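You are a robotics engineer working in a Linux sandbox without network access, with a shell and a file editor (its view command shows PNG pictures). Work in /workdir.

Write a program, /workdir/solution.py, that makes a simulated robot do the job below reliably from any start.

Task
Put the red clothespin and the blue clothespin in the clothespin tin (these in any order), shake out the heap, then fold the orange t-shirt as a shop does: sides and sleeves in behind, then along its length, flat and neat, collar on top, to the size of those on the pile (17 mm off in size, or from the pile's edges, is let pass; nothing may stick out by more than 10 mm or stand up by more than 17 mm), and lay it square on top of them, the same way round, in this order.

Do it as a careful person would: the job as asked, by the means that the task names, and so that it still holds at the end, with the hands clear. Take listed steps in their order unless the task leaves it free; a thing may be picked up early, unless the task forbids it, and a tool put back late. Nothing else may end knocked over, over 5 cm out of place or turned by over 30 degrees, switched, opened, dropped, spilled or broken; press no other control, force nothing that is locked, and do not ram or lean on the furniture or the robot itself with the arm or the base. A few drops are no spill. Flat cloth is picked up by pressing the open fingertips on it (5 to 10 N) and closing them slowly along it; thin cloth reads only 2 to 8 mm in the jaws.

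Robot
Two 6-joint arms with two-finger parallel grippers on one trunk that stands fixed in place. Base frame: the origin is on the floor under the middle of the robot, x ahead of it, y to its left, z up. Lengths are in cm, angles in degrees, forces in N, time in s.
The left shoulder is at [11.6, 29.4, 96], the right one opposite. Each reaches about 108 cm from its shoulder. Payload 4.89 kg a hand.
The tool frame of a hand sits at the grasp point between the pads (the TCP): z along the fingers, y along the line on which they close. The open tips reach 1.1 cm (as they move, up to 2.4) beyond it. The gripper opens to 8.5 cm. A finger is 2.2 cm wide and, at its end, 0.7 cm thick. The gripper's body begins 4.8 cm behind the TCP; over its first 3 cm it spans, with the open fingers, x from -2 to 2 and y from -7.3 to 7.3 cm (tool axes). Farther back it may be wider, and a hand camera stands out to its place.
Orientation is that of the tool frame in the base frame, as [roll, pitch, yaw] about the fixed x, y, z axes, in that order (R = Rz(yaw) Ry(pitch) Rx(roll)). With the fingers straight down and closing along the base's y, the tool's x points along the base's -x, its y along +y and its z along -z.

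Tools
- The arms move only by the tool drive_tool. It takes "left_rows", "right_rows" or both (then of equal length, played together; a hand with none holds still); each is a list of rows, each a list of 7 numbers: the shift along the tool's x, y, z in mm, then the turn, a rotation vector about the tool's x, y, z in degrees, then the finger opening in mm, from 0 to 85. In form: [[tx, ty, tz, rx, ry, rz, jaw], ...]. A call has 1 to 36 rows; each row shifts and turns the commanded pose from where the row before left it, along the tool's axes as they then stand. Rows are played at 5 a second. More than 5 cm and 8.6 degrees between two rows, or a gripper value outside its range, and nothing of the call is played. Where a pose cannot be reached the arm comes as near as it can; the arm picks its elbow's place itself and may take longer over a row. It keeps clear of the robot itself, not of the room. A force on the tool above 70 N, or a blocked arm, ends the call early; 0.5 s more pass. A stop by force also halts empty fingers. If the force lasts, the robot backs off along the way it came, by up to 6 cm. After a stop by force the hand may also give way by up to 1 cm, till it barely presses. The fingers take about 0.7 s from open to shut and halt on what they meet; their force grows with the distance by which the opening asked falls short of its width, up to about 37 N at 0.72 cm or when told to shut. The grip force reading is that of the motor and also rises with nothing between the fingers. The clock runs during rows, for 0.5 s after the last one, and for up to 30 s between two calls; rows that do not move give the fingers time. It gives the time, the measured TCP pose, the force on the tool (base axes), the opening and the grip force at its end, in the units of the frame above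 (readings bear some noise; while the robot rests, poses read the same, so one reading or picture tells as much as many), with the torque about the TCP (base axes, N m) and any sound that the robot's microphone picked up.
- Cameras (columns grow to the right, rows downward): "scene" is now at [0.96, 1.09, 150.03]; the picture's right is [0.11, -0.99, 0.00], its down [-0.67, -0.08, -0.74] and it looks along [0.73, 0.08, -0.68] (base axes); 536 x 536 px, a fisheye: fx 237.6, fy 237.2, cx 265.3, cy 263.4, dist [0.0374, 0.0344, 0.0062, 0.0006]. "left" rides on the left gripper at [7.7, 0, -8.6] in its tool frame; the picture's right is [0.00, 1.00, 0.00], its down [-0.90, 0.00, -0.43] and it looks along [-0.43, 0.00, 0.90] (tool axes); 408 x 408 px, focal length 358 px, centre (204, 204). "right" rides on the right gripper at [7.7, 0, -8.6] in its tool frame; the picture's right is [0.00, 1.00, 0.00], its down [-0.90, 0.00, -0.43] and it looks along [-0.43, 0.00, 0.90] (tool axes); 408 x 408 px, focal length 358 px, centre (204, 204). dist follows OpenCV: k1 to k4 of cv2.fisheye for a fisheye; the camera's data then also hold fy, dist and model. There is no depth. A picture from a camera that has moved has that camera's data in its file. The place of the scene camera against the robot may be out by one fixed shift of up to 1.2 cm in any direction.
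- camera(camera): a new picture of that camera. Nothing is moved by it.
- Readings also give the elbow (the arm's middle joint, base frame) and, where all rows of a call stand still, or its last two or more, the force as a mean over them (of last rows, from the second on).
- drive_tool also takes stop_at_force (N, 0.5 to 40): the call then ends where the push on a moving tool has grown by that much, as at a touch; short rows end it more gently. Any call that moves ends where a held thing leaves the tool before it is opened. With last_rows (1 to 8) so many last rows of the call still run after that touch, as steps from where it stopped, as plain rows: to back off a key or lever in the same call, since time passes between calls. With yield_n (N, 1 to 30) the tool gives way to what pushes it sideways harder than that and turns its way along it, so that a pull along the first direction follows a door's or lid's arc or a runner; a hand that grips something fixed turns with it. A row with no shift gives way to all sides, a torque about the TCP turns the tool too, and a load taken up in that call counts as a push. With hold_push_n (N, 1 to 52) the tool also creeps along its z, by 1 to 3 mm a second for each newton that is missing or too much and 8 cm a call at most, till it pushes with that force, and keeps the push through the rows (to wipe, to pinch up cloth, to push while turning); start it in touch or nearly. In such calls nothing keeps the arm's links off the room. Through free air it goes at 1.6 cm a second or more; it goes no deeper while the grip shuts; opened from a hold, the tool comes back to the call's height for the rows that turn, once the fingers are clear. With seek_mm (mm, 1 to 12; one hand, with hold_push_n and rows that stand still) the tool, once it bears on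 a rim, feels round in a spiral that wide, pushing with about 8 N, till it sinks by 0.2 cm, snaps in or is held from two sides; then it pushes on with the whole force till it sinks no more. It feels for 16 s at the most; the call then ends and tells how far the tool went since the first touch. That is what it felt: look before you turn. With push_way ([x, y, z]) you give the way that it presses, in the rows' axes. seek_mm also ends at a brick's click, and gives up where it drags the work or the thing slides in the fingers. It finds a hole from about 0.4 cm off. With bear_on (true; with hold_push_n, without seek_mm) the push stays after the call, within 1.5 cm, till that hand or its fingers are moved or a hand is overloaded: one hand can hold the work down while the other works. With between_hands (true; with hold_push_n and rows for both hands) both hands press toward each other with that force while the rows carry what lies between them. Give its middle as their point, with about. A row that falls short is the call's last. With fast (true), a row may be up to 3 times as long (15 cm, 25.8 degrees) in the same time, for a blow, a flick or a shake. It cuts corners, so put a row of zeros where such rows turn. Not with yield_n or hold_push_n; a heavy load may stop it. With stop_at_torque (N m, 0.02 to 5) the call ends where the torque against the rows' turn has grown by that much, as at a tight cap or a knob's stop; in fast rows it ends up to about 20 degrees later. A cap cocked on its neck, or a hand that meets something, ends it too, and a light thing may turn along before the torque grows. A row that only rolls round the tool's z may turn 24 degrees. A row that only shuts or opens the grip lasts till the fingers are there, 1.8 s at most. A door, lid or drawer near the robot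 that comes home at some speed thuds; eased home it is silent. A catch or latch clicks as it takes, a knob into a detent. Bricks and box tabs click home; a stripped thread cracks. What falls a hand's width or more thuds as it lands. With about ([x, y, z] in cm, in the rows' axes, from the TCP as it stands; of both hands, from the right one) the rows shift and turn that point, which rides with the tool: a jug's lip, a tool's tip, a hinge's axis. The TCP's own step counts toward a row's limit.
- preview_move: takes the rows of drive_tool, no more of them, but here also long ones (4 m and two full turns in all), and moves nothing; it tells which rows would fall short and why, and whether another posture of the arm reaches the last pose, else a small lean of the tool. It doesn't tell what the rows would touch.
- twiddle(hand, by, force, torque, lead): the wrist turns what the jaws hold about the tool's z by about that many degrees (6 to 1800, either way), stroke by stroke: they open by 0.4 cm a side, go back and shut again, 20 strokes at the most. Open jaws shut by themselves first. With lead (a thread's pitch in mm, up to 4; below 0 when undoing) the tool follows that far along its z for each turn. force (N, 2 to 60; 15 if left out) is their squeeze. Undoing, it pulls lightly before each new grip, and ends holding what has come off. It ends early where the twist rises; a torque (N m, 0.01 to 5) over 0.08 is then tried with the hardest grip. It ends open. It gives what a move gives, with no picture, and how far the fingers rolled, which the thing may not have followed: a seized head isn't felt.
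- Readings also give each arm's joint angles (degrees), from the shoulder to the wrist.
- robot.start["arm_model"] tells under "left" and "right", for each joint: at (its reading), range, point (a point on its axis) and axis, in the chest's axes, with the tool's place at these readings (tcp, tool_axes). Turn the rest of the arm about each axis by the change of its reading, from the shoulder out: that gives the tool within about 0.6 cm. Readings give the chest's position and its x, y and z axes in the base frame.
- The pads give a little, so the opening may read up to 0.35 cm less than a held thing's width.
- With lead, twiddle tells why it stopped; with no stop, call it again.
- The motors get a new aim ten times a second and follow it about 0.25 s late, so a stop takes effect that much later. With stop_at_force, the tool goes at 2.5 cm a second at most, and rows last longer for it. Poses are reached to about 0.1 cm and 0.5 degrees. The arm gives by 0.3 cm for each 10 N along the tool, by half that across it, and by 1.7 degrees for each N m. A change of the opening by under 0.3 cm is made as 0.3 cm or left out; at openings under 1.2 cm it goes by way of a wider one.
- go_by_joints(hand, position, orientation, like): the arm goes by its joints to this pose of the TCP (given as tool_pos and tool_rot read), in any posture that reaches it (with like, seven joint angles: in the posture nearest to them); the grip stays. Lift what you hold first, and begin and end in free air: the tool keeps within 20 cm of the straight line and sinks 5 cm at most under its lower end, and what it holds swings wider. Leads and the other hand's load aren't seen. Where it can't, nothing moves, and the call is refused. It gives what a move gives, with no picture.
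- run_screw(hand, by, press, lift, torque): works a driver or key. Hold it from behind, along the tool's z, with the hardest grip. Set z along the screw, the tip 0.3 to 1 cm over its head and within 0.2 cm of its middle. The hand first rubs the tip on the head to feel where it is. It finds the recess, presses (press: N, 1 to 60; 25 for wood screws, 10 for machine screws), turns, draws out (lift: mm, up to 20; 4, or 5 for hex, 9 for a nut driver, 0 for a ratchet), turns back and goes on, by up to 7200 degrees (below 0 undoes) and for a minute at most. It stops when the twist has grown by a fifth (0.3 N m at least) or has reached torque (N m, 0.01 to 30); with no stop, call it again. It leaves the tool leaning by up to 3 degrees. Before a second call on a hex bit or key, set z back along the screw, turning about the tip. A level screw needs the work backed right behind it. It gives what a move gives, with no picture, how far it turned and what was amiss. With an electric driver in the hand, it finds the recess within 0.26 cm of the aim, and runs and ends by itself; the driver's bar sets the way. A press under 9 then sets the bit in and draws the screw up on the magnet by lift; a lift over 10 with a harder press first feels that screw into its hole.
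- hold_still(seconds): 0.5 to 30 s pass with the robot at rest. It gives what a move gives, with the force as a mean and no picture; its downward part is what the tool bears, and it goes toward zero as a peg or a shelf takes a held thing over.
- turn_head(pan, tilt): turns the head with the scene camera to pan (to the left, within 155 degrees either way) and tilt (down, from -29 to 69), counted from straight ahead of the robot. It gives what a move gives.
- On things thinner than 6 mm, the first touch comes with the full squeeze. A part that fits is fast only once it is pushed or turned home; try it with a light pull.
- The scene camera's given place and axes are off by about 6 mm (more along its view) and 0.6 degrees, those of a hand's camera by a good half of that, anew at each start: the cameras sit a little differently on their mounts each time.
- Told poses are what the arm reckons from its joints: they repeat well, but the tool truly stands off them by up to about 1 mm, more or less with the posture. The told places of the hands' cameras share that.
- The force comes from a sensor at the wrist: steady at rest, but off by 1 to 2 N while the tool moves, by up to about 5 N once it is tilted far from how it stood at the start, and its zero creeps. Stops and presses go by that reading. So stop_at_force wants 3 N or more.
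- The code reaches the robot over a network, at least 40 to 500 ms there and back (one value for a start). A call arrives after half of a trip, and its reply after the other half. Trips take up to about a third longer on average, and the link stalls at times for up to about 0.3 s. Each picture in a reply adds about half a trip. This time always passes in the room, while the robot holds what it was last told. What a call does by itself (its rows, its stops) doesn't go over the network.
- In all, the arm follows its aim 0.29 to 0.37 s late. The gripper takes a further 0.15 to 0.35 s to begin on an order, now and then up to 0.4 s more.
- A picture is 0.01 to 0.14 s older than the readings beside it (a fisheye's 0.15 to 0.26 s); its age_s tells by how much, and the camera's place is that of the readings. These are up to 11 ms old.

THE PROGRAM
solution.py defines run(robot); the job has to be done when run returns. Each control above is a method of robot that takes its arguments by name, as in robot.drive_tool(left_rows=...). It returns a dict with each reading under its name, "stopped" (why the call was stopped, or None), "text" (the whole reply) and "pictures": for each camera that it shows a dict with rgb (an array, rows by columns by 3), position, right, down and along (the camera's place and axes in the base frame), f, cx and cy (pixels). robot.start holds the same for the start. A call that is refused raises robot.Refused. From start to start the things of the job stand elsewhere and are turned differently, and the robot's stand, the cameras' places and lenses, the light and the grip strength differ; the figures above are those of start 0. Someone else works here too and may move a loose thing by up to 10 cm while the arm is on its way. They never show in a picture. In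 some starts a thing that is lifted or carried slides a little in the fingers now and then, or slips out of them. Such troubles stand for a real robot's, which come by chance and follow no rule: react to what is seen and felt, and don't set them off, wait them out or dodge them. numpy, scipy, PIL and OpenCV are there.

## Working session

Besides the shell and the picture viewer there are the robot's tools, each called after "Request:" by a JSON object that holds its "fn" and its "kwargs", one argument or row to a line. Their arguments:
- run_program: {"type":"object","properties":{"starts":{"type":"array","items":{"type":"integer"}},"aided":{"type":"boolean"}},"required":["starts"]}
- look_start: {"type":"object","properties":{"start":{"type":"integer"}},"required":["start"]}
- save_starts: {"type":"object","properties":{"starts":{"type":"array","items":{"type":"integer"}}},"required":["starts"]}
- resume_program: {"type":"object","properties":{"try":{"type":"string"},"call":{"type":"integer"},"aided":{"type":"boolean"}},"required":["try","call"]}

Start 0 reads:
t: 0.0
left_tool_pos: [51.56, 47.58, 108.7]
left_tool_rot: [180.0, 0.0, 180.0]
left_contact_force: [0.0, 0.0, 0.0]
left_moment: [0.0, 0.0, 0.0]
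left_grip_width: 8.53
left_finger_force: 0.1
left_joint angles: [-24.0, -6.7, 0.0, 104.4, 97.7, 90.0, -24.0]
left_elbow: [1.79, 39.42, 138.21]
right_tool_pos: [55.5, -7.92, 109.09]
right_tool_rot: [179.9, 0.1, 179.9]
right_contact_force: [0.0, 0.0, 0.0]
right_moment: [0.0, 0.0, 0.0]
right_grip_width: 8.53
right_finger_force: 0.1
right_joint angles: [21.7, 13.0, 0.0, 83.0, 96.2, 90.0, 21.7]
right_elbow: [14.6, -37.81, 137.42]
chest position: [-0.01, 0.01, 96.0]
chest axes: [[1.0, -0.0004, 0.0], [0.0004, 1.0, 0.0], [0.0, 0.0, 1.0]]
head pan, tilt: [6.5, 42.7]
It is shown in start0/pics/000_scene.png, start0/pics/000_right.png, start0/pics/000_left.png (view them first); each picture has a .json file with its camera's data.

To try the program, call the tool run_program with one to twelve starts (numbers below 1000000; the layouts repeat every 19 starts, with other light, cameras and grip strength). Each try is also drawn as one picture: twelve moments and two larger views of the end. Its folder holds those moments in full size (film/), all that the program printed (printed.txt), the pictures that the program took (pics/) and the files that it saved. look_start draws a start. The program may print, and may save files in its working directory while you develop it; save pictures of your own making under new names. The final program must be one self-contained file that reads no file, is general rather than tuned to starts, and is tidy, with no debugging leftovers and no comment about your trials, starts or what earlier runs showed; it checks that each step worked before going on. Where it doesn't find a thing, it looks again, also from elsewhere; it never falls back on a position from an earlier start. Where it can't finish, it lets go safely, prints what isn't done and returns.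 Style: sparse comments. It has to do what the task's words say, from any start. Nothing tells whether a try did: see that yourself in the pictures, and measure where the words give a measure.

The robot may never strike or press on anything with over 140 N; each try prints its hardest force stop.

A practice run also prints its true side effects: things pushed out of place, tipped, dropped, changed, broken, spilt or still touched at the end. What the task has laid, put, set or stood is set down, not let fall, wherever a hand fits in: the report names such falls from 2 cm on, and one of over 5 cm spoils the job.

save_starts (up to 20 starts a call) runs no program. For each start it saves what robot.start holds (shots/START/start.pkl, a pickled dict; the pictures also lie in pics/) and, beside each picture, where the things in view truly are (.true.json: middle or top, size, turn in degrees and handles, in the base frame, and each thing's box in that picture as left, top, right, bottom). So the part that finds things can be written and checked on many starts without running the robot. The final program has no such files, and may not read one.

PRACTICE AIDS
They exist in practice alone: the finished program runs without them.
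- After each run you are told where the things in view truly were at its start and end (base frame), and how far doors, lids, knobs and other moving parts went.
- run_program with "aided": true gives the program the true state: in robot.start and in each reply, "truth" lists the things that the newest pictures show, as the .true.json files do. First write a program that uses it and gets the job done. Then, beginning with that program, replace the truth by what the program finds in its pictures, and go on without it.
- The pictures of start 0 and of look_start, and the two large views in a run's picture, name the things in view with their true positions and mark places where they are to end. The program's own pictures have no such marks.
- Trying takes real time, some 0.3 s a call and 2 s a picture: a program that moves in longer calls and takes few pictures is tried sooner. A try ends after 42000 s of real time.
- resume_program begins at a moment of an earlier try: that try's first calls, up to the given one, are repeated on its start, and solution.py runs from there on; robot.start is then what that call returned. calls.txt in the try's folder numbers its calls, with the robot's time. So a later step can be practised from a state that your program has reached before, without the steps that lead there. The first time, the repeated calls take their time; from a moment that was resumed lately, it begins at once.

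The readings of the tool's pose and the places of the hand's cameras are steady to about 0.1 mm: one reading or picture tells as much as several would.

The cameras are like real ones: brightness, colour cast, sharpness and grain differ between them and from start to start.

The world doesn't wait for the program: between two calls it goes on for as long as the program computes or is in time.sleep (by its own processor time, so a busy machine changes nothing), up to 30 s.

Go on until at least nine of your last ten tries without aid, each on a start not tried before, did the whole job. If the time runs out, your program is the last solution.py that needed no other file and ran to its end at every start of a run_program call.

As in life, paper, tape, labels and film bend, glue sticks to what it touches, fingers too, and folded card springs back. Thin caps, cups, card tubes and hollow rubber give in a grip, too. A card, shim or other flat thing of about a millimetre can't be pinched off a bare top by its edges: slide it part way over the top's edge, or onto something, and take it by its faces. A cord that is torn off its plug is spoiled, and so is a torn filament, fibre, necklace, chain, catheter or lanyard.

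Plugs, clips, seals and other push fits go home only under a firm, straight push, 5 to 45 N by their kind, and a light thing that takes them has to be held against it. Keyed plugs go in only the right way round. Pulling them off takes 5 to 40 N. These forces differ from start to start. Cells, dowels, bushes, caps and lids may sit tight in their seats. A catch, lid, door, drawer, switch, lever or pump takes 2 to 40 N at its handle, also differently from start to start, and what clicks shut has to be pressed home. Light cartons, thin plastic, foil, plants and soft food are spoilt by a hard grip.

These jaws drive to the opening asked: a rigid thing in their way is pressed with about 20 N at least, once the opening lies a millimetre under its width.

```bash
cd /workdir && ls -laR . | head -50 && cat start0/pics/*.json && nproc && free -g && python3 -V && pip list 2>/dev/null
```

```text
.:
total 16
drwxr-xr-x  4 agent agent 4096 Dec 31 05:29 .
drwxr-xr-x 22 root  root  4096 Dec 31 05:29 ..
drwxr-xr-x  2 agent agent 4096 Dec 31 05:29 pics
drwxr-xr-x  3 agent agent 4096 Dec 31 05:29 start0

./pics:
total 8
drwxr-xr-x 2 agent agent 4096 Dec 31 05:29 .
drwxr-xr-x 4 agent agent 4096 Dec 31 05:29 ..

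./start0:
total 12
drwxr-xr-x 3 agent agent 4096 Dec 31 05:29 .
drwxr-xr-x 4 agent agent 4096 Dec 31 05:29 ..
drwxr-xr-x 2 agent agent 4096 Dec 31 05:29 pics

./start0/pics:
total 868
drwxr-xr-x 2 agent agent   4096 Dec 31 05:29 .
drwxr-xr-x 3 agent agent   4096 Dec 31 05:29 ..
-rw-r--r-- 1 agent agent    193 Jan  1  1970 000_left.json
-rw-r--r-- 1 agent agent 245774 Jan  1  1970 000_left.png
-rw-r--r-- 1 agent agent    191 Jan  1  1970 000_right.json
-rw-r--r-- 1 agent agent 216964 Jan  1  1970 000_right.png
-rw-r--r-- 1 agent agent    269 Jan  1  1970 000_scene.json
-rw-r--r-- 1 agent agent 399365 Jan  1  1970 000_scene.png
{"position": [43.75, 47.54, 117.34], "right": [-0.0005, 1.0, -0.0011], "down": [0.903, 0.0009, 0.4297], "along": [0.4297, -0.0007, -0.903], "f": 358.2, "cx": 204.0, "cy": 204.0, "age_s": 0.041}{"position": [47.78, -7.96, 117.74], "right": [0.0009, 1.0, 0.0002], "down": [0.9019, -0.001, 0.432], "along": [0.432, -0.0002, -0.9019], "f": 358.2, "cx": 204.0, "cy": 204.0, "age_s": 0.032}{"position": [0.96, 1.09, 150.03], "right": [0.1126, -0.9936, 0.0], "down": [-0.6736, -0.0764, -0.7352], "along": [0.7305, 0.0828, -0.6779], "f": 237.6, "cx": 265.3, "cy": 263.4, "fy": 237.2, "dist": [0.0374, 0.0344, 0.0062, 0.0006], "model": "fisheye", "age_s": 0.218}2
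               total        used        free      shared  buff/cache   available
Mem:               3           0           3           0           0           3
Swap:              0           0           0
Python 3.13.15
```

View /workdir/start0/pics/000_scene.png

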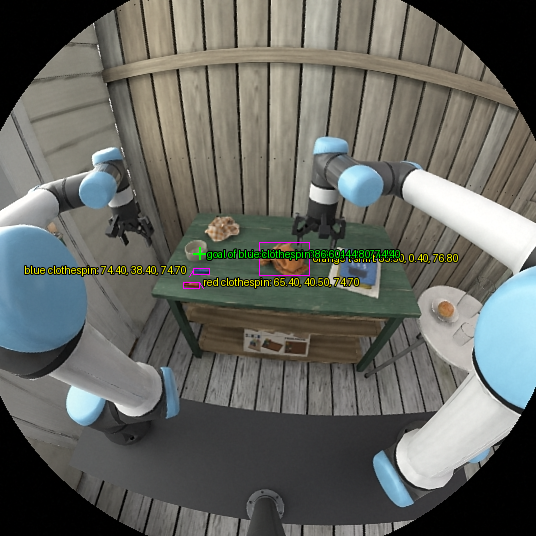

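View /workdir/start0/pics/000_right.png

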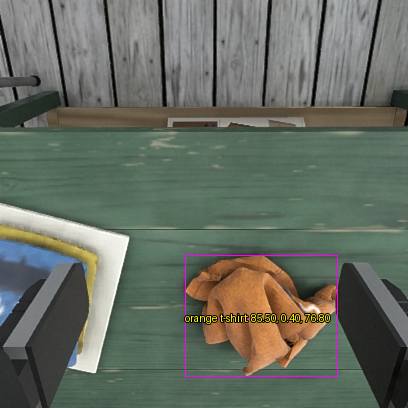

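View /workdir/start0/pics/000_left.png

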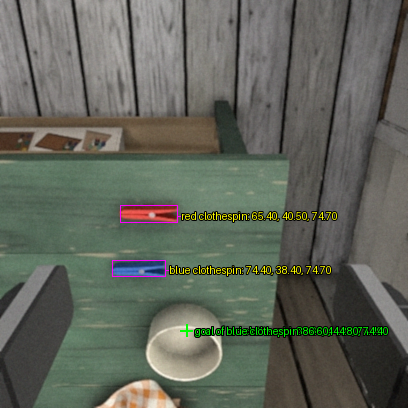

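Request:
{"fn": "save_starts", "kwargs": {
  "starts": [0,1,2,3,4,5,6,7,8,9,10,11,12,13,14,15,16,17,18,19]
}}

```text
shots/0: start.pkl, pics/000_scene.true.json, pics/000_right.true.json, pics/000_left.true.json
shots/1: start.pkl, pics/000_scene.true.json, pics/000_right.true.json, pics/000_left.true.json
shots/2: start.pkl, pics/000_scene.true.json, pics/000_right.true.json, pics/000_left.true.json
shots/3: start.pkl, pics/000_scene.true.json, pics/000_right.true.json, pics/000_left.true.json
shots/4: start.pkl, pics/000_scene.true.json, pics/000_right.true.json, pics/000_left.true.json
shots/5: start.pkl, pics/000_scene.true.json, pics/000_right.true.json, pics/000_left.true.json
shots/6: start.pkl, pics/000_scene.true.json, pics/000_right.true.json, pics/000_left.true.json
shots/7: start.pkl, pics/000_scene.true.json, pics/000_right.true.json, pics/000_left.true.json
shots/8: start.pkl, pics/000_scene.true.json, pics/000_right.true.json, pics/000_left.true.json
shots/9: start.pkl, pics/000_scene.true.json, pics/000_right.true.json, pics/000_left.true.json
shots/10: start.pkl, pics/000_scene.true.json, pics/000_right.true.json, pics/000_left.true.json
shots/11: start.pkl, pics/000_scene.true.json, pics/000_right.true.json, pics/000_left.true.json
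shots/12: start.pkl, pics/000_scene.true.json, pics/000_right.true.json, pics/000_left.true.json
shots/13: start.pkl, pics/000_scene.true.json, pics/000_right.true.json, pics/000_left.true.json
shots/14: start.pkl, pics/000_scene.true.json, pics/000_right.true.json, pics/000_left.true.json
shots/15: start.pkl, pics/000_scene.true.json, pics/000_right.true.json, pics/000_left.true.json
shots/16: start.pkl, pics/000_scene.true.json, pics/000_right.true.json, pics/000_left.true.json
shots/17: start.pkl, pics/000_scene.true.json, pics/000_right.true.json, pics/000_left.true.json
shots/18: start.pkl, pics/000_scene.true.json, pics/000_right.true.json, pics/000_left.true.json
shots/19: start.pkl, pics/000_scene.true.json, pics/000_right.true.json, pics/000_left.true.json
```

```bash
cd /workdir && ls shots/0/pics; cat shots/0/pics/000_scene.true.json; echo; python3 -c "
import pickle,numpy as np
d=pickle.load(open('shots/0/start.pkl','rb'))
for k,v in d.items():
    if k=='pictures':
        for c,p in v.items(): print(c,{a:(b if a!='rgb' else b.shape) for a,b in p.items()})
    else: print(k,':',v)
import cv2,scipy;print(cv2.__version__,scipy.__version__,np.__version__)
"; which gcc g++ cc clang; python3 -c "import mujoco"; python3 -c "import numba"; python3 -c "import matplotlib"; python3 -c "import skimage"; python3 -c "import sklearn"
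```

```text
000_left.json
000_left.png
000_left.true.json
000_right.json
000_right.png
000_right.true.json
000_scene.json
000_scene.png
000_scene.true.json
{"time_s": 0.0, "things": [{"name": "red clothespin", "centre": [65.4, 40.5, 74.7], "size": [7.4, 1.8, 1.5], "yaw": -92.0, "tilt": 0, "foot_top_z": [74.0, 75.5], "box": [183, 282, 199, 288]}, {"name": "clothespin tin inside", "top": [86.6, 44.8, 74.4], "size": [7.2, 7.2], "yaw": -106.0}, {"name": "blue clothespin", "centre": [74.4, 38.4, 74.7], "size": [7.4, 1.8, 1.5], "yaw": -90.0, "tilt": 0, "foot_top_z": [74.0, 75.5], "box": [193, 268, 209, 274]}, {"name": "orange t-shirt", "centre": [85.5, 0.4, 76.8], "corners": [[82.0, -11.1, 75.2], [96.3, 3.4, 75.1], [85.2, 13.0, 74.7], [76.2, -3.2, 77.8]], "top_z": 81.3, "own_corners": [[86.4, -6.1, 74.2], [93.2, 0.1, 74.2], [94.5, 3.9, 74.1], [79.8, -7.0, 74.1]], "lies_open": 0.2, "neck": [83.4, 10.4, 74.2], "box": [259, 242, 309, 275]}]}
stopped : None
text : t: 0.0
left_tool_pos: [51.56, 47.58, 108.7]
left_tool_rot: [180.0, 0.0, 180.0]
left_contact_force: [0.0, 0.0, 0.0]
left_moment: [0.0, 0.0, 0.0]
left_grip_width: 8.53
left_finger_force: 0.1
left_joint angles: [-24.0, -6.7, 0.0, 104.4, 97.7, 90.0, -24.0]
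left_elbow: [1.79, 39.42, 138.21]
right_tool_pos: [55.5, -7.92, 109.09]
right_tool_rot: [179.9, 0.1, 179.9]
right_contact_force: [0.0, 0.0, 0.0]
right_moment: [0.0, 0.0, 0.0]
right_grip_width: 8.53
right_finger_force: 0.1
right_joint angles: [21.7, 13.0, 0.0, 83.0, 96.2, 90.0, 21.7]
right_elbow: [14.6, -37.81, 137.42]
chest position: [-0.01, 0.01, 96.0]
chest axes: [[1.0, -0.0004, 0.0], [0.0004, 1.0, 0.0], [0.0, 0.0, 1.0]]
head pan, tilt: [6.5, 42.7]
t : 0.0
left_tool_pos : [51.56, 47.58, 108.7]
left_tool_rot : [180.0, 0.0, 180.0]
left_contact_force : [0.0, 0.0, 0.0]
left_moment : [0.0, 0.0, 0.0]
left_grip_width : 8.53
left_finger_force : 0.1
left_joint angles : [-24.0, -6.7, 0.0, 104.4, 97.7, 90.0, -24.0]
left_elbow : [1.79, 39.42, 138.21]
right_tool_pos : [55.5, -7.92, 109.09]
right_tool_rot : [179.9, 0.1, 179.9]
right_contact_force : [0.0, 0.0, 0.0]
right_moment : [0.0, 0.0, 0.0]
right_grip_width : 8.53
right_finger_force : 0.1
right_joint angles : [21.7, 13.0, 0.0, 83.0, 96.2, 90.0, 21.7]
right_elbow : [14.6, -37.81, 137.42]
chest position : [-0.01, 0.01, 96.0]
chest axes : [[1.0, -0.0004, 0.0], [0.0004, 1.0, 0.0], [0.0, 0.0, 1.0]]
head pan, tilt : [6.5, 42.7]
scene {'position': array([  0.96,   1.09, 150.03]), 'right': array([ 0.1126, -0.9936,  0.    ]), 'down': array([-0.6736, -0.0764, -0.7352]), 'along': array([ 0.7305,  0.0828, -0.6779]), 'f': 237.6, 'cx': 265.3, 'cy': 263.4, 'fy': 237.2, 'dist': array([0.0374, 0.0344, 0.0062, 0.0006]), 'model': 'fisheye', 'age_s': 0.218, 'rgb': (536, 536, 3)}
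right {'position': array([ 47.78,  -7.96, 117.74]), 'right': array([9.e-04, 1.e+00, 2.e-04]), 'down': array([ 0.9019, -0.001 ,  0.432 ]), 'along': array([ 4.320e-01, -2.000e-04, -9.019e-01]), 'f': 358.2, 'cx': 204.0, 'cy': 204.0, 'age_s': 0.032, 'rgb': (408, 408, 3)}
left {'position': array([ 43.75,  47.54, 117.34]), 'right': array([-5.0e-04,  1.0e+00, -1.1e-03]), 'down': array([9.030e-01, 9.000e-04, 4.297e-01]), 'along': array([ 4.297e-01, -7.000e-04, -9.030e-01]), 'f': 358.2, 'cx': 204.0, 'cy': 204.0, 'age_s': 0.041, 'rgb': (408, 408, 3)}
arm_model : {'left': {'at': [-23.99, -6.66, 0.0, 104.42, 97.73, 90.0, -23.96], 'range': [[-170.0, 170.0], [-95.0, 112.0], [0.0, 0.0], [2.0, 164.0], [-66.0, 273.0], [-170.0, 170.0], [-175.0, 175.0]], 'point': [[6.0, 42.0, 0.0], [11.61, 29.39, 0.0], [11.61, 29.39, 0.0], [1.78, 39.36, 42.21], [37.27, 55.15, 36.92], [42.43, 43.54, 36.92], [51.56, 47.61, 26.92]], 'axis': [[0.0, 0.0, -1.0], [-0.4065, 0.9136, 0.0], [0.0, 0.0, 0.0], [-0.4065, 0.9136, 0.0], [0.4065, -0.9136, 0.0], [0.9136, 0.4065, -0.0004], [0.0004, 0.0002, 1.0]], 'slides': [False, False, False, False, False, False, False], 'tcp': [51.56, 47.6, 12.71], 'tool_axes': [[-1.0, -0.0005, 0.0004], [-0.0005, 1.0, -0.0002], [-0.0004, -0.0002, -1.0]]}, 'right': {'at': [21.67, 13.01, 0.0, 83.01, 96.15, 89.96, 21.72], 'range': [[-170.0, 170.0], [-95.0, 112.0], [0.0, 0.0], [2.0, 164.0], [-66.0, 273.0], [-170.0, 170.0], [-175.0, 175.0]], 'point': [[6.0, -42.0, 0.0], [0.91, -29.17, 0.0], [0.91, -29.17, 0.0], [14.63, -37.82, 41.41], [50.86, -23.43, 37.29], [46.17, -11.62, 37.29], [55.49, -7.92, 27.32]], 'axis': [[0.0, 0.0, 1.0], [-0.3692, 0.9294, 0.0], [0.0, 0.0, 0.0], [-0.3692, 0.9294, 0.0], [0.3692, -0.9294, 0.0], [-0.9294, -0.3692, -0.0022], [0.0018, 0.0014, -1.0]], 'slides': [False, False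, False, False, False, False, False], 'tcp': [55.51, -7.9, 13.11], 'tool_axes': [[-1.0, 0.0009, -0.0018], [0.0009, 1.0, 0.0014], [0.0018, 0.0014, -1.0]]}}
4.12.0 1.16.1 2.3.5which: no gcc in (/usr/local/sbin:/usr/local/bin:/usr/sbin:/usr/bin:/sbin:/bin)
which: no g++ in (/usr/local/sbin:/usr/local/bin:/usr/sbin:/usr/bin:/sbin:/bin)
which: no cc in (/usr/local/sbin:/usr/local/bin:/usr/sbin:/usr/bin:/sbin:/bin)
which: no clang in (/usr/local/sbin:/usr/local/bin:/usr/sbin:/usr/bin:/sbin:/bin)
Traceback (most recent call last):
  File "<string>", line 1, in <module>
    import numba
ModuleNotFoundError: No module named 'numba'
Traceback (most recent call last):
  File "<string>", line 1, in <module>
    import matplotlib
ModuleNotFoundError: No module named 'matplotlib'
Traceback (most recent call last):
  File "<string>", line 1, in <module>
    import skimage
ModuleNotFoundError: No module named 'skimage'
Traceback (most recent call last):
  File "<string>", line 1, in <module>
    import sklearn
ModuleNotFoundError: No module named 'sklearn'
```

```bash
cd /workdir && python3 -c "
import pickle,numpy as np,json
for s in range(20):
    d=pickle.load(open(f'shots/{s}/start.pkl','rb'))
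    t=json.load(open(f'shots/{s}/pics/000_scene.true.json'))
    print(s,d['left_tool_pos'],d['right_tool_pos'],d.get('chest position'),d.get('head pan, tilt'))
    print('   ',json.dumps(t)[:700])
" | cut -c1-900 | head -12
```

```text
0 [51.56, 47.58, 108.7] [55.5, -7.92, 109.09] [-0.01, 0.01, 96.0] [6.5, 42.7]
    {"time_s": 0.0, "things": [{"name": "red clothespin", "centre": [65.4, 40.5, 74.7], "size": [7.4, 1.8, 1.5], "yaw": -92.0, "tilt": 0, "foot_top_z": [74.0, 75.5], "box": [183, 282, 199, 288]}, {"name": "clothespin tin inside", "top": [86.6, 44.8, 74.4], "size": [7.2, 7.2], "yaw": -106.0}, {"name": "blue clothespin", "centre": [74.4, 38.4, 74.7], "size": [7.4, 1.8, 1.5], "yaw": -90.0, "tilt": 0, "foot_top_z": [74.0, 75.5], "box": [193, 268, 209, 274]}, {"name": "orange t-shirt", "centre": [85.5, 0.4, 76.8], "corners": [[82.0, -11.1, 75.2], [96.3, 3.4, 75.1], [85.2, 13.0, 74.7], [76.2, -3.2, 77.8]], "top_z": 81.3, "own_corners": [[86.4, -6.1, 74.2], [93.2, 0.1, 74.2], [94.5, 3.9, 74.1], [79.8, 
1 [48.02, 35.55, 104.77] [55.93, -3.66, 103.45] [-0.0, -0.01, 95.99] [9.4, 58.7]
    {"time_s": 0.0, "things": [{"name": "red clothespin", "centre": [65.2, 38.8, 74.7], "size": [7.4, 1.8, 1.5], "yaw": -89.0, "tilt": 0, "foot_top_z": [74.0, 75.5], "box": [198, 206, 215, 213]}, {"name": "blue clothespin", "centre": [73.3, 38.9, 74.7], "size": [7.4, 1.8, 1.5], "yaw": -107.0, "tilt": 0, "foot_top_z": [74.0, 75.5], "box": [204, 192, 219, 201]}, {"name": "orange t-shirt", "centre": [85.8, 0.4, 76.8], "corners": [[85.6, -11.6, 75.2], [95.4, 6.3, 75.1], [82.1, 12.4, 74.7], [77.9, -5.6, 77.8]], "top_z": 81.3, "own_corners": [[88.5, -5.6, 74.2], [93.3, 2.2, 74.2], [93.5, 6.3, 74.1], [82.3, -8.2, 74.1]], "lies_open": 0.2, "neck": [81.1, 9.5, 74.2], "box": [272, 169, 325, 202]}]}
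2 [46.96, 37.92, 108.81] [59.78, -9.89, 104.94] [0.0, 0.0, 96.01] [13.0, 42.7]
    {"time_s": 0.0, "things": [{"name": "red clothespin", "centre": [64.9, 39.4, 74.7], "size": [7.4, 1.8, 1.5], "yaw": -85.0, "tilt": 0, "foot_top_z": [74.0, 75.5], "box": [207, 276, 224, 282]}, {"name": "blue clothespin", "centre": [74.3, 40.0, 74.7], "size": [7.4, 1.8, 1.5], "yaw": -98.0, "tilt": 0, "foot_top_z": [74.0, 75.5], "box": [215, 261, 230, 269]}, {"name": "orange t-shirt", "centre": [86.5, 1.0, 76.8], "corners": [[85.2, -8.9, 77.8], [94.9, -7.5, 75.2], [88.9, 11.9, 75.1], [75.2, 6.7, 74.7]], "top_z": 81.3, "own_corners": [[92.6, -1.3, 74.2], [90.4, 7.6, 74.2], [87.6, 10.5, 74.1], [90.2, -7.6, 74.1]], "lies_open": 0.2, "neck": [76.7, 3.9, 74.2], "box": [285, 243, 332, 279]}, {"name":
3 [49.77, 42.37, 105.94] [55.69, -6.21, 104.07] [-0.01, -0.0, 96.0] [14.5, 41.4]
    {"time_s": 0.0, "things": [{"name": "red clothespin", "centre": [65.0, 43.6, 74.7], "size": [7.4, 1.8, 1.5], "yaw": -80.0, "tilt": 0, "foot_top_z": [74.0, 75.5], "box": [202, 281, 218, 286]}, {"name": "clothespin tin inside", "top": [85.7, 40.6, 74.4], "size": [7.2, 7.2], "yaw": -93.0}, {"name": "blue clothespin", "centre": [73.7, 40.5, 74.7], "size": [7.4, 1.8, 1.5], "yaw": -93.0, "tilt": 0, "foot_top_z": [74.0, 75.5], "box": [216, 268, 231, 275]}, {"name": "orange t-shirt", "centre": [85.9, 2.5, 76.8], "corners": [[81.0, -9.1, 74.7], [95.9, 1.9, 77.8], [93.8, 11.5, 75.2], [74.9, 4.1, 75.1]], "top_z": 81.3, "own_corners": [[87.8, 8.7, 74.2], [79.0, 5.9, 74.2], [76.3, 2.9, 74.1], [94.2, 6.8,
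4 [44.55, 42.95, 105.82] [55.99, -1.69, 102.44] [0.02, -0.0, 95.99] [17.9, 44.6]
    {"time_s": 0.0, "things": [{"name": "red clothespin", "centre": [66.8, 41.5, 74.7], "size": [7.4, 1.8, 1.5], "yaw": -82.0, "tilt": 0, "foot_top_z": [74.0, 75.5], "box": [223, 265, 239, 271]}, {"name": "blue clothespin", "centre": [73.6, 39.5, 74.7], "size": [7.4, 1.8, 1.5], "yaw": -97.0, "tilt": 0, "foot_top_z": [74.0, 75.5], "box": [233, 254, 249, 262]}, {"name": "orange t-shirt", "centre": [86.0, 2.5, 76.8], "corners": [[80.2, -8.7, 74.7], [95.9, 1.2, 77.8], [94.6, 10.9, 75.3], [75.1, 5.0, 75.1]], "top_z": 81.3, "own_corners": [[88.3, 8.6, 74.2], [79.4, 6.4, 74.2], [76.4, 3.7, 74.1], [94.6, 6.2, 74.1]], "lies_open": 0.2, "neck": [83.0, -7.3, 74.2], "box": [305, 239, 349, 276]}]}
5 [50.48, 53.3, 101.81] [55.4, -8.66, 108.43] [0.0, -0.0, 95.99] [-1.0, 43.1]
    {"time_s": 0.0, "things": [{"name": "red clothespin", "centre": [67.6, 41.4, 74.7], "size": [7.4, 1.8, 1.5], "yaw": -91.0, "tilt": 0, "foot_top_z": [74.0, 75.5], "box": [159, 280, 175, 286]}, {"name": "blue clothespin", "centre": [71.8, 37.8, 74.7], "size": [7.4, 1.8, 1.5], "yaw": -87.0, "tilt": 0, "foot_top_z": [74.0, 75.5], "box": [169, 274, 185, 279]}, {"name": "orange t-shirt", "centre": [85.4, 2.5, 76.8], "corners": [[86.8, -10.0, 74.7], [94.3, 6.9, 77.8], [87.9, 14.3, 75.3], [74.9, -1.4, 75.1]], "top_z": 81.3, "own_corners": [[83.9, 8.9, 74.2], [77.7, 2.2, 74.2], [76.8, -1.7, 74.1], [90.5, 10.3, 74.1]], "lies_open": 0.2, "neck": [88.3, -7.2, 74.2], "box": [231, 236, 282, 271]}]}
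```

```bash
cd /workdir && python3 -c "
import pickle,numpy as np,json,cv2
for s in range(20):
    T={}
    for c in ['scene','left','right']:
        for t in json.load(open(f'shots/{s}/pics/000_{c}.true.json'))['things']: T[t['name']]=t
    o=T['orange t-shirt']
    print(s,[ (k[:4],T[k].get('centre',T[k].get('top')),T[k].get('yaw')) for k in sorted(T) if k!='orange t-shirt'],o['centre'],o['top_z'],o['lies_open'],o['neck'])
for c in ['scene','left','right']:
    ims=[]
    for s in range(20):
        d=pickle.load(open(f'shots/{s}/start.pkl','rb'))
        im=d['pictures'][c]['rgb']
        if c=='scene': im=im[100:400,100:500]
        im=im.copy(); cv2.putText(im,str(s),(5,20),0,0.7,(255,255,0),2)
        ims.append(im)
    g=np.vstack([np.hstack(ims[i*5:i*5+5]) for i in range(4)])
    cv2.imwrite(f'/tmp/all_{c}.png',g[...,::-1])
"
```

```text
0 [('blue', [74.4, 38.4, 74.7], -90.0), ('clot', [86.6, 44.8, 74.4], -106.0), ('red ', [65.4, 40.5, 74.7], -92.0)] [85.5, 0.4, 76.8] 81.3 0.2 [83.4, 10.4, 74.2]
1 [('blue', [73.3, 38.9, 74.7], -107.0), ('red ', [65.2, 38.8, 74.7], -89.0)] [85.8, 0.4, 76.8] 81.3 0.2 [81.1, 9.5, 74.2]
2 [('blue', [74.3, 40.0, 74.7], -98.0), ('fold', [76.0, -34.6, 77.9], -87.0), ('fold', [76.0, -34.2, 75.8], -90.0), ('laun', [75.7, -34.4, 74.4], -88.0), ('red ', [64.9, 39.4, 74.7], -85.0)] [86.5, 1.0, 76.8] 81.3 0.2 [76.7, 3.9, 74.2]
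3 [('blue', [73.7, 40.5, 74.7], -93.0), ('clot', [85.7, 40.6, 74.4], -93.0), ('red ', [65.0, 43.6, 74.7], -80.0)] [85.9, 2.5, 76.8] 81.3 0.2 [83.7, -7.5, 74.2]
4 [('blue', [73.6, 39.5, 74.7], -97.0), ('red ', [66.8, 41.5, 74.7], -82.0)] [86.0, 2.5, 76.8] 81.3 0.2 [83.0, -7.3, 74.2]
5 [('blue', [71.8, 37.8, 74.7], -87.0), ('red ', [67.6, 41.4, 74.7], -91.0)] [85.4, 2.5, 76.8] 81.3 0.2 [88.3, -7.2, 74.2]
6 [('blue', [72.0, 39.0, 74.7], -91.0), ('clot', [87.0, 43.4, 76.5], -87.0), ('clot', [87.0, 43.4, 74.4], -87.0), ('fold', [87.2, -29.9, 77.9], -83.0), ('red ', [67.1, 37.8, 74.7], -72.0)] [85.4, 0.4, 76.8] 81.3 0.2 [84.1, 10.5, 74.2]
7 [('blue', [73.8, 40.4, 74.7], -89.0), ('clot', [84.1, 44.1, 76.5], -65.0), ('clot', [84.1, 44.1, 74.4], -65.0), ('red ', [66.1, 38.4, 74.7], -79.0)] [85.5, 0.4, 76.8] 81.3 0.2 [83.9, 10.5, 74.2]
8 [('blue', [72.8, 39.0, 74.7], -84.0), ('clot', [90.9, 43.0, 76.5], -94.0), ('clot', [90.9, 43.0, 74.4], -94.0), ('red ', [66.3, 40.5, 74.7], -99.0)] [85.7, 2.5, 76.8] 81.3 0.21 [86.0, -7.6, 74.2]
9 [('blue', [74.2, 38.4, 74.7], -92.0), ('red ', [66.1, 42.3, 74.7], -66.0)] [84.6, 2.1, 76.8] 81.3 0.2 [94.0, -1.9, 74.2]
10 [('blue', [74.8, 38.3, 74.7], -85.0), ('clot', [87.2, 45.6, 74.4], -113.0), ('red ', [68.2, 43.9, 74.7], -79.0)] [85.3, 0.4, 76.8] 81.3 0.2 [85.0, 10.6, 74.2]
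11 [('blue', [72.5, 40.6, 74.7], -86.0), ('red ', [66.3, 43.8, 74.7], -116.0)] [86.3, 0.7, 76.8] 81.3 0.21 [77.8, 6.3, 74.2]
12 [('blue', [74.5, 39.5, 74.7], -98.0), ('clot', [88.5, 45.2, 76.5], -80.0), ('clot', [88.5, 45.2, 74.4], -80.0), ('red ', [65.9, 43.9, 74.7], -77.0)] [84.5, 1.9, 76.8] 81.3 0.2 [94.4, -0.4, 74.2]
13 [('blue', [75.0, 39.6, 74.7], -82.0), ('clot', [89.2, 44.1, 74.4], -88.0), ('red ', [65.7, 38.1, 74.7], -81.0)] [84.4, 1.5, 76.8] 81.3 0.21 [94.5, 2.8, 74.2]
14 [('blue', [75.1, 40.6, 74.7], -104.0), ('clot', [88.5, 42.5, 76.5], -114.0), ('clot', [88.5, 42.5, 74.4], -114.0), ('red ', [67.7, 41.6, 74.7], -103.0)] [84.4, 1.5, 76.8] 81.3 0.2 [94.5, 3.1, 74.2]
15 [('blue', [74.9, 38.5, 74.7], -89.0), ('clot', [90.9, 40.2, 76.5], -87.0), ('clot', [90.9, 40.2, 74.4], -87.0), ('red ', [68.0, 42.1, 74.7], -103.0)] [86.5, 1.9, 76.8] 81.3 0.2 [78.0, -3.7, 74.2]
16 [('blue', [72.1, 39.4, 74.7], -77.0), ('clot', [85.2, 43.5, 76.5], -58.0), ('clot', [85.2, 43.5, 74.4], -58.0), ('red ', [65.3, 40.1, 74.7], -90.0)] [84.8, 0.7, 76.8] 81.3 0.2 [90.3, 9.2, 74.2]
17 [('blue', [73.7, 40.0, 74.7], -104.0), ('clot', [90.3, 44.7, 74.4], -67.0), ('red ', [67.4, 37.8, 74.7], -101.0)] [85.5, 2.5, 76.8] 81.3 0.2 [87.5, -7.4, 74.2]
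18 [('blue', [72.4, 38.5, 74.7], -81.0), ('red ', [65.7, 42.4, 74.7], -108.0)] [84.5, 2.0, 76.8] 81.3 0.2 [94.2, -1.2, 74.2]
19 [('blue', [74.4, 38.4, 74.7], -90.0), ('clot', [86.6, 44.8, 74.4], -106.0), ('red ', [65.4, 40.5, 74.7], -92.0)] [85.5, 0.4, 76.8] 81.3 0.2 [83.4, 10.4, 74.2]
```

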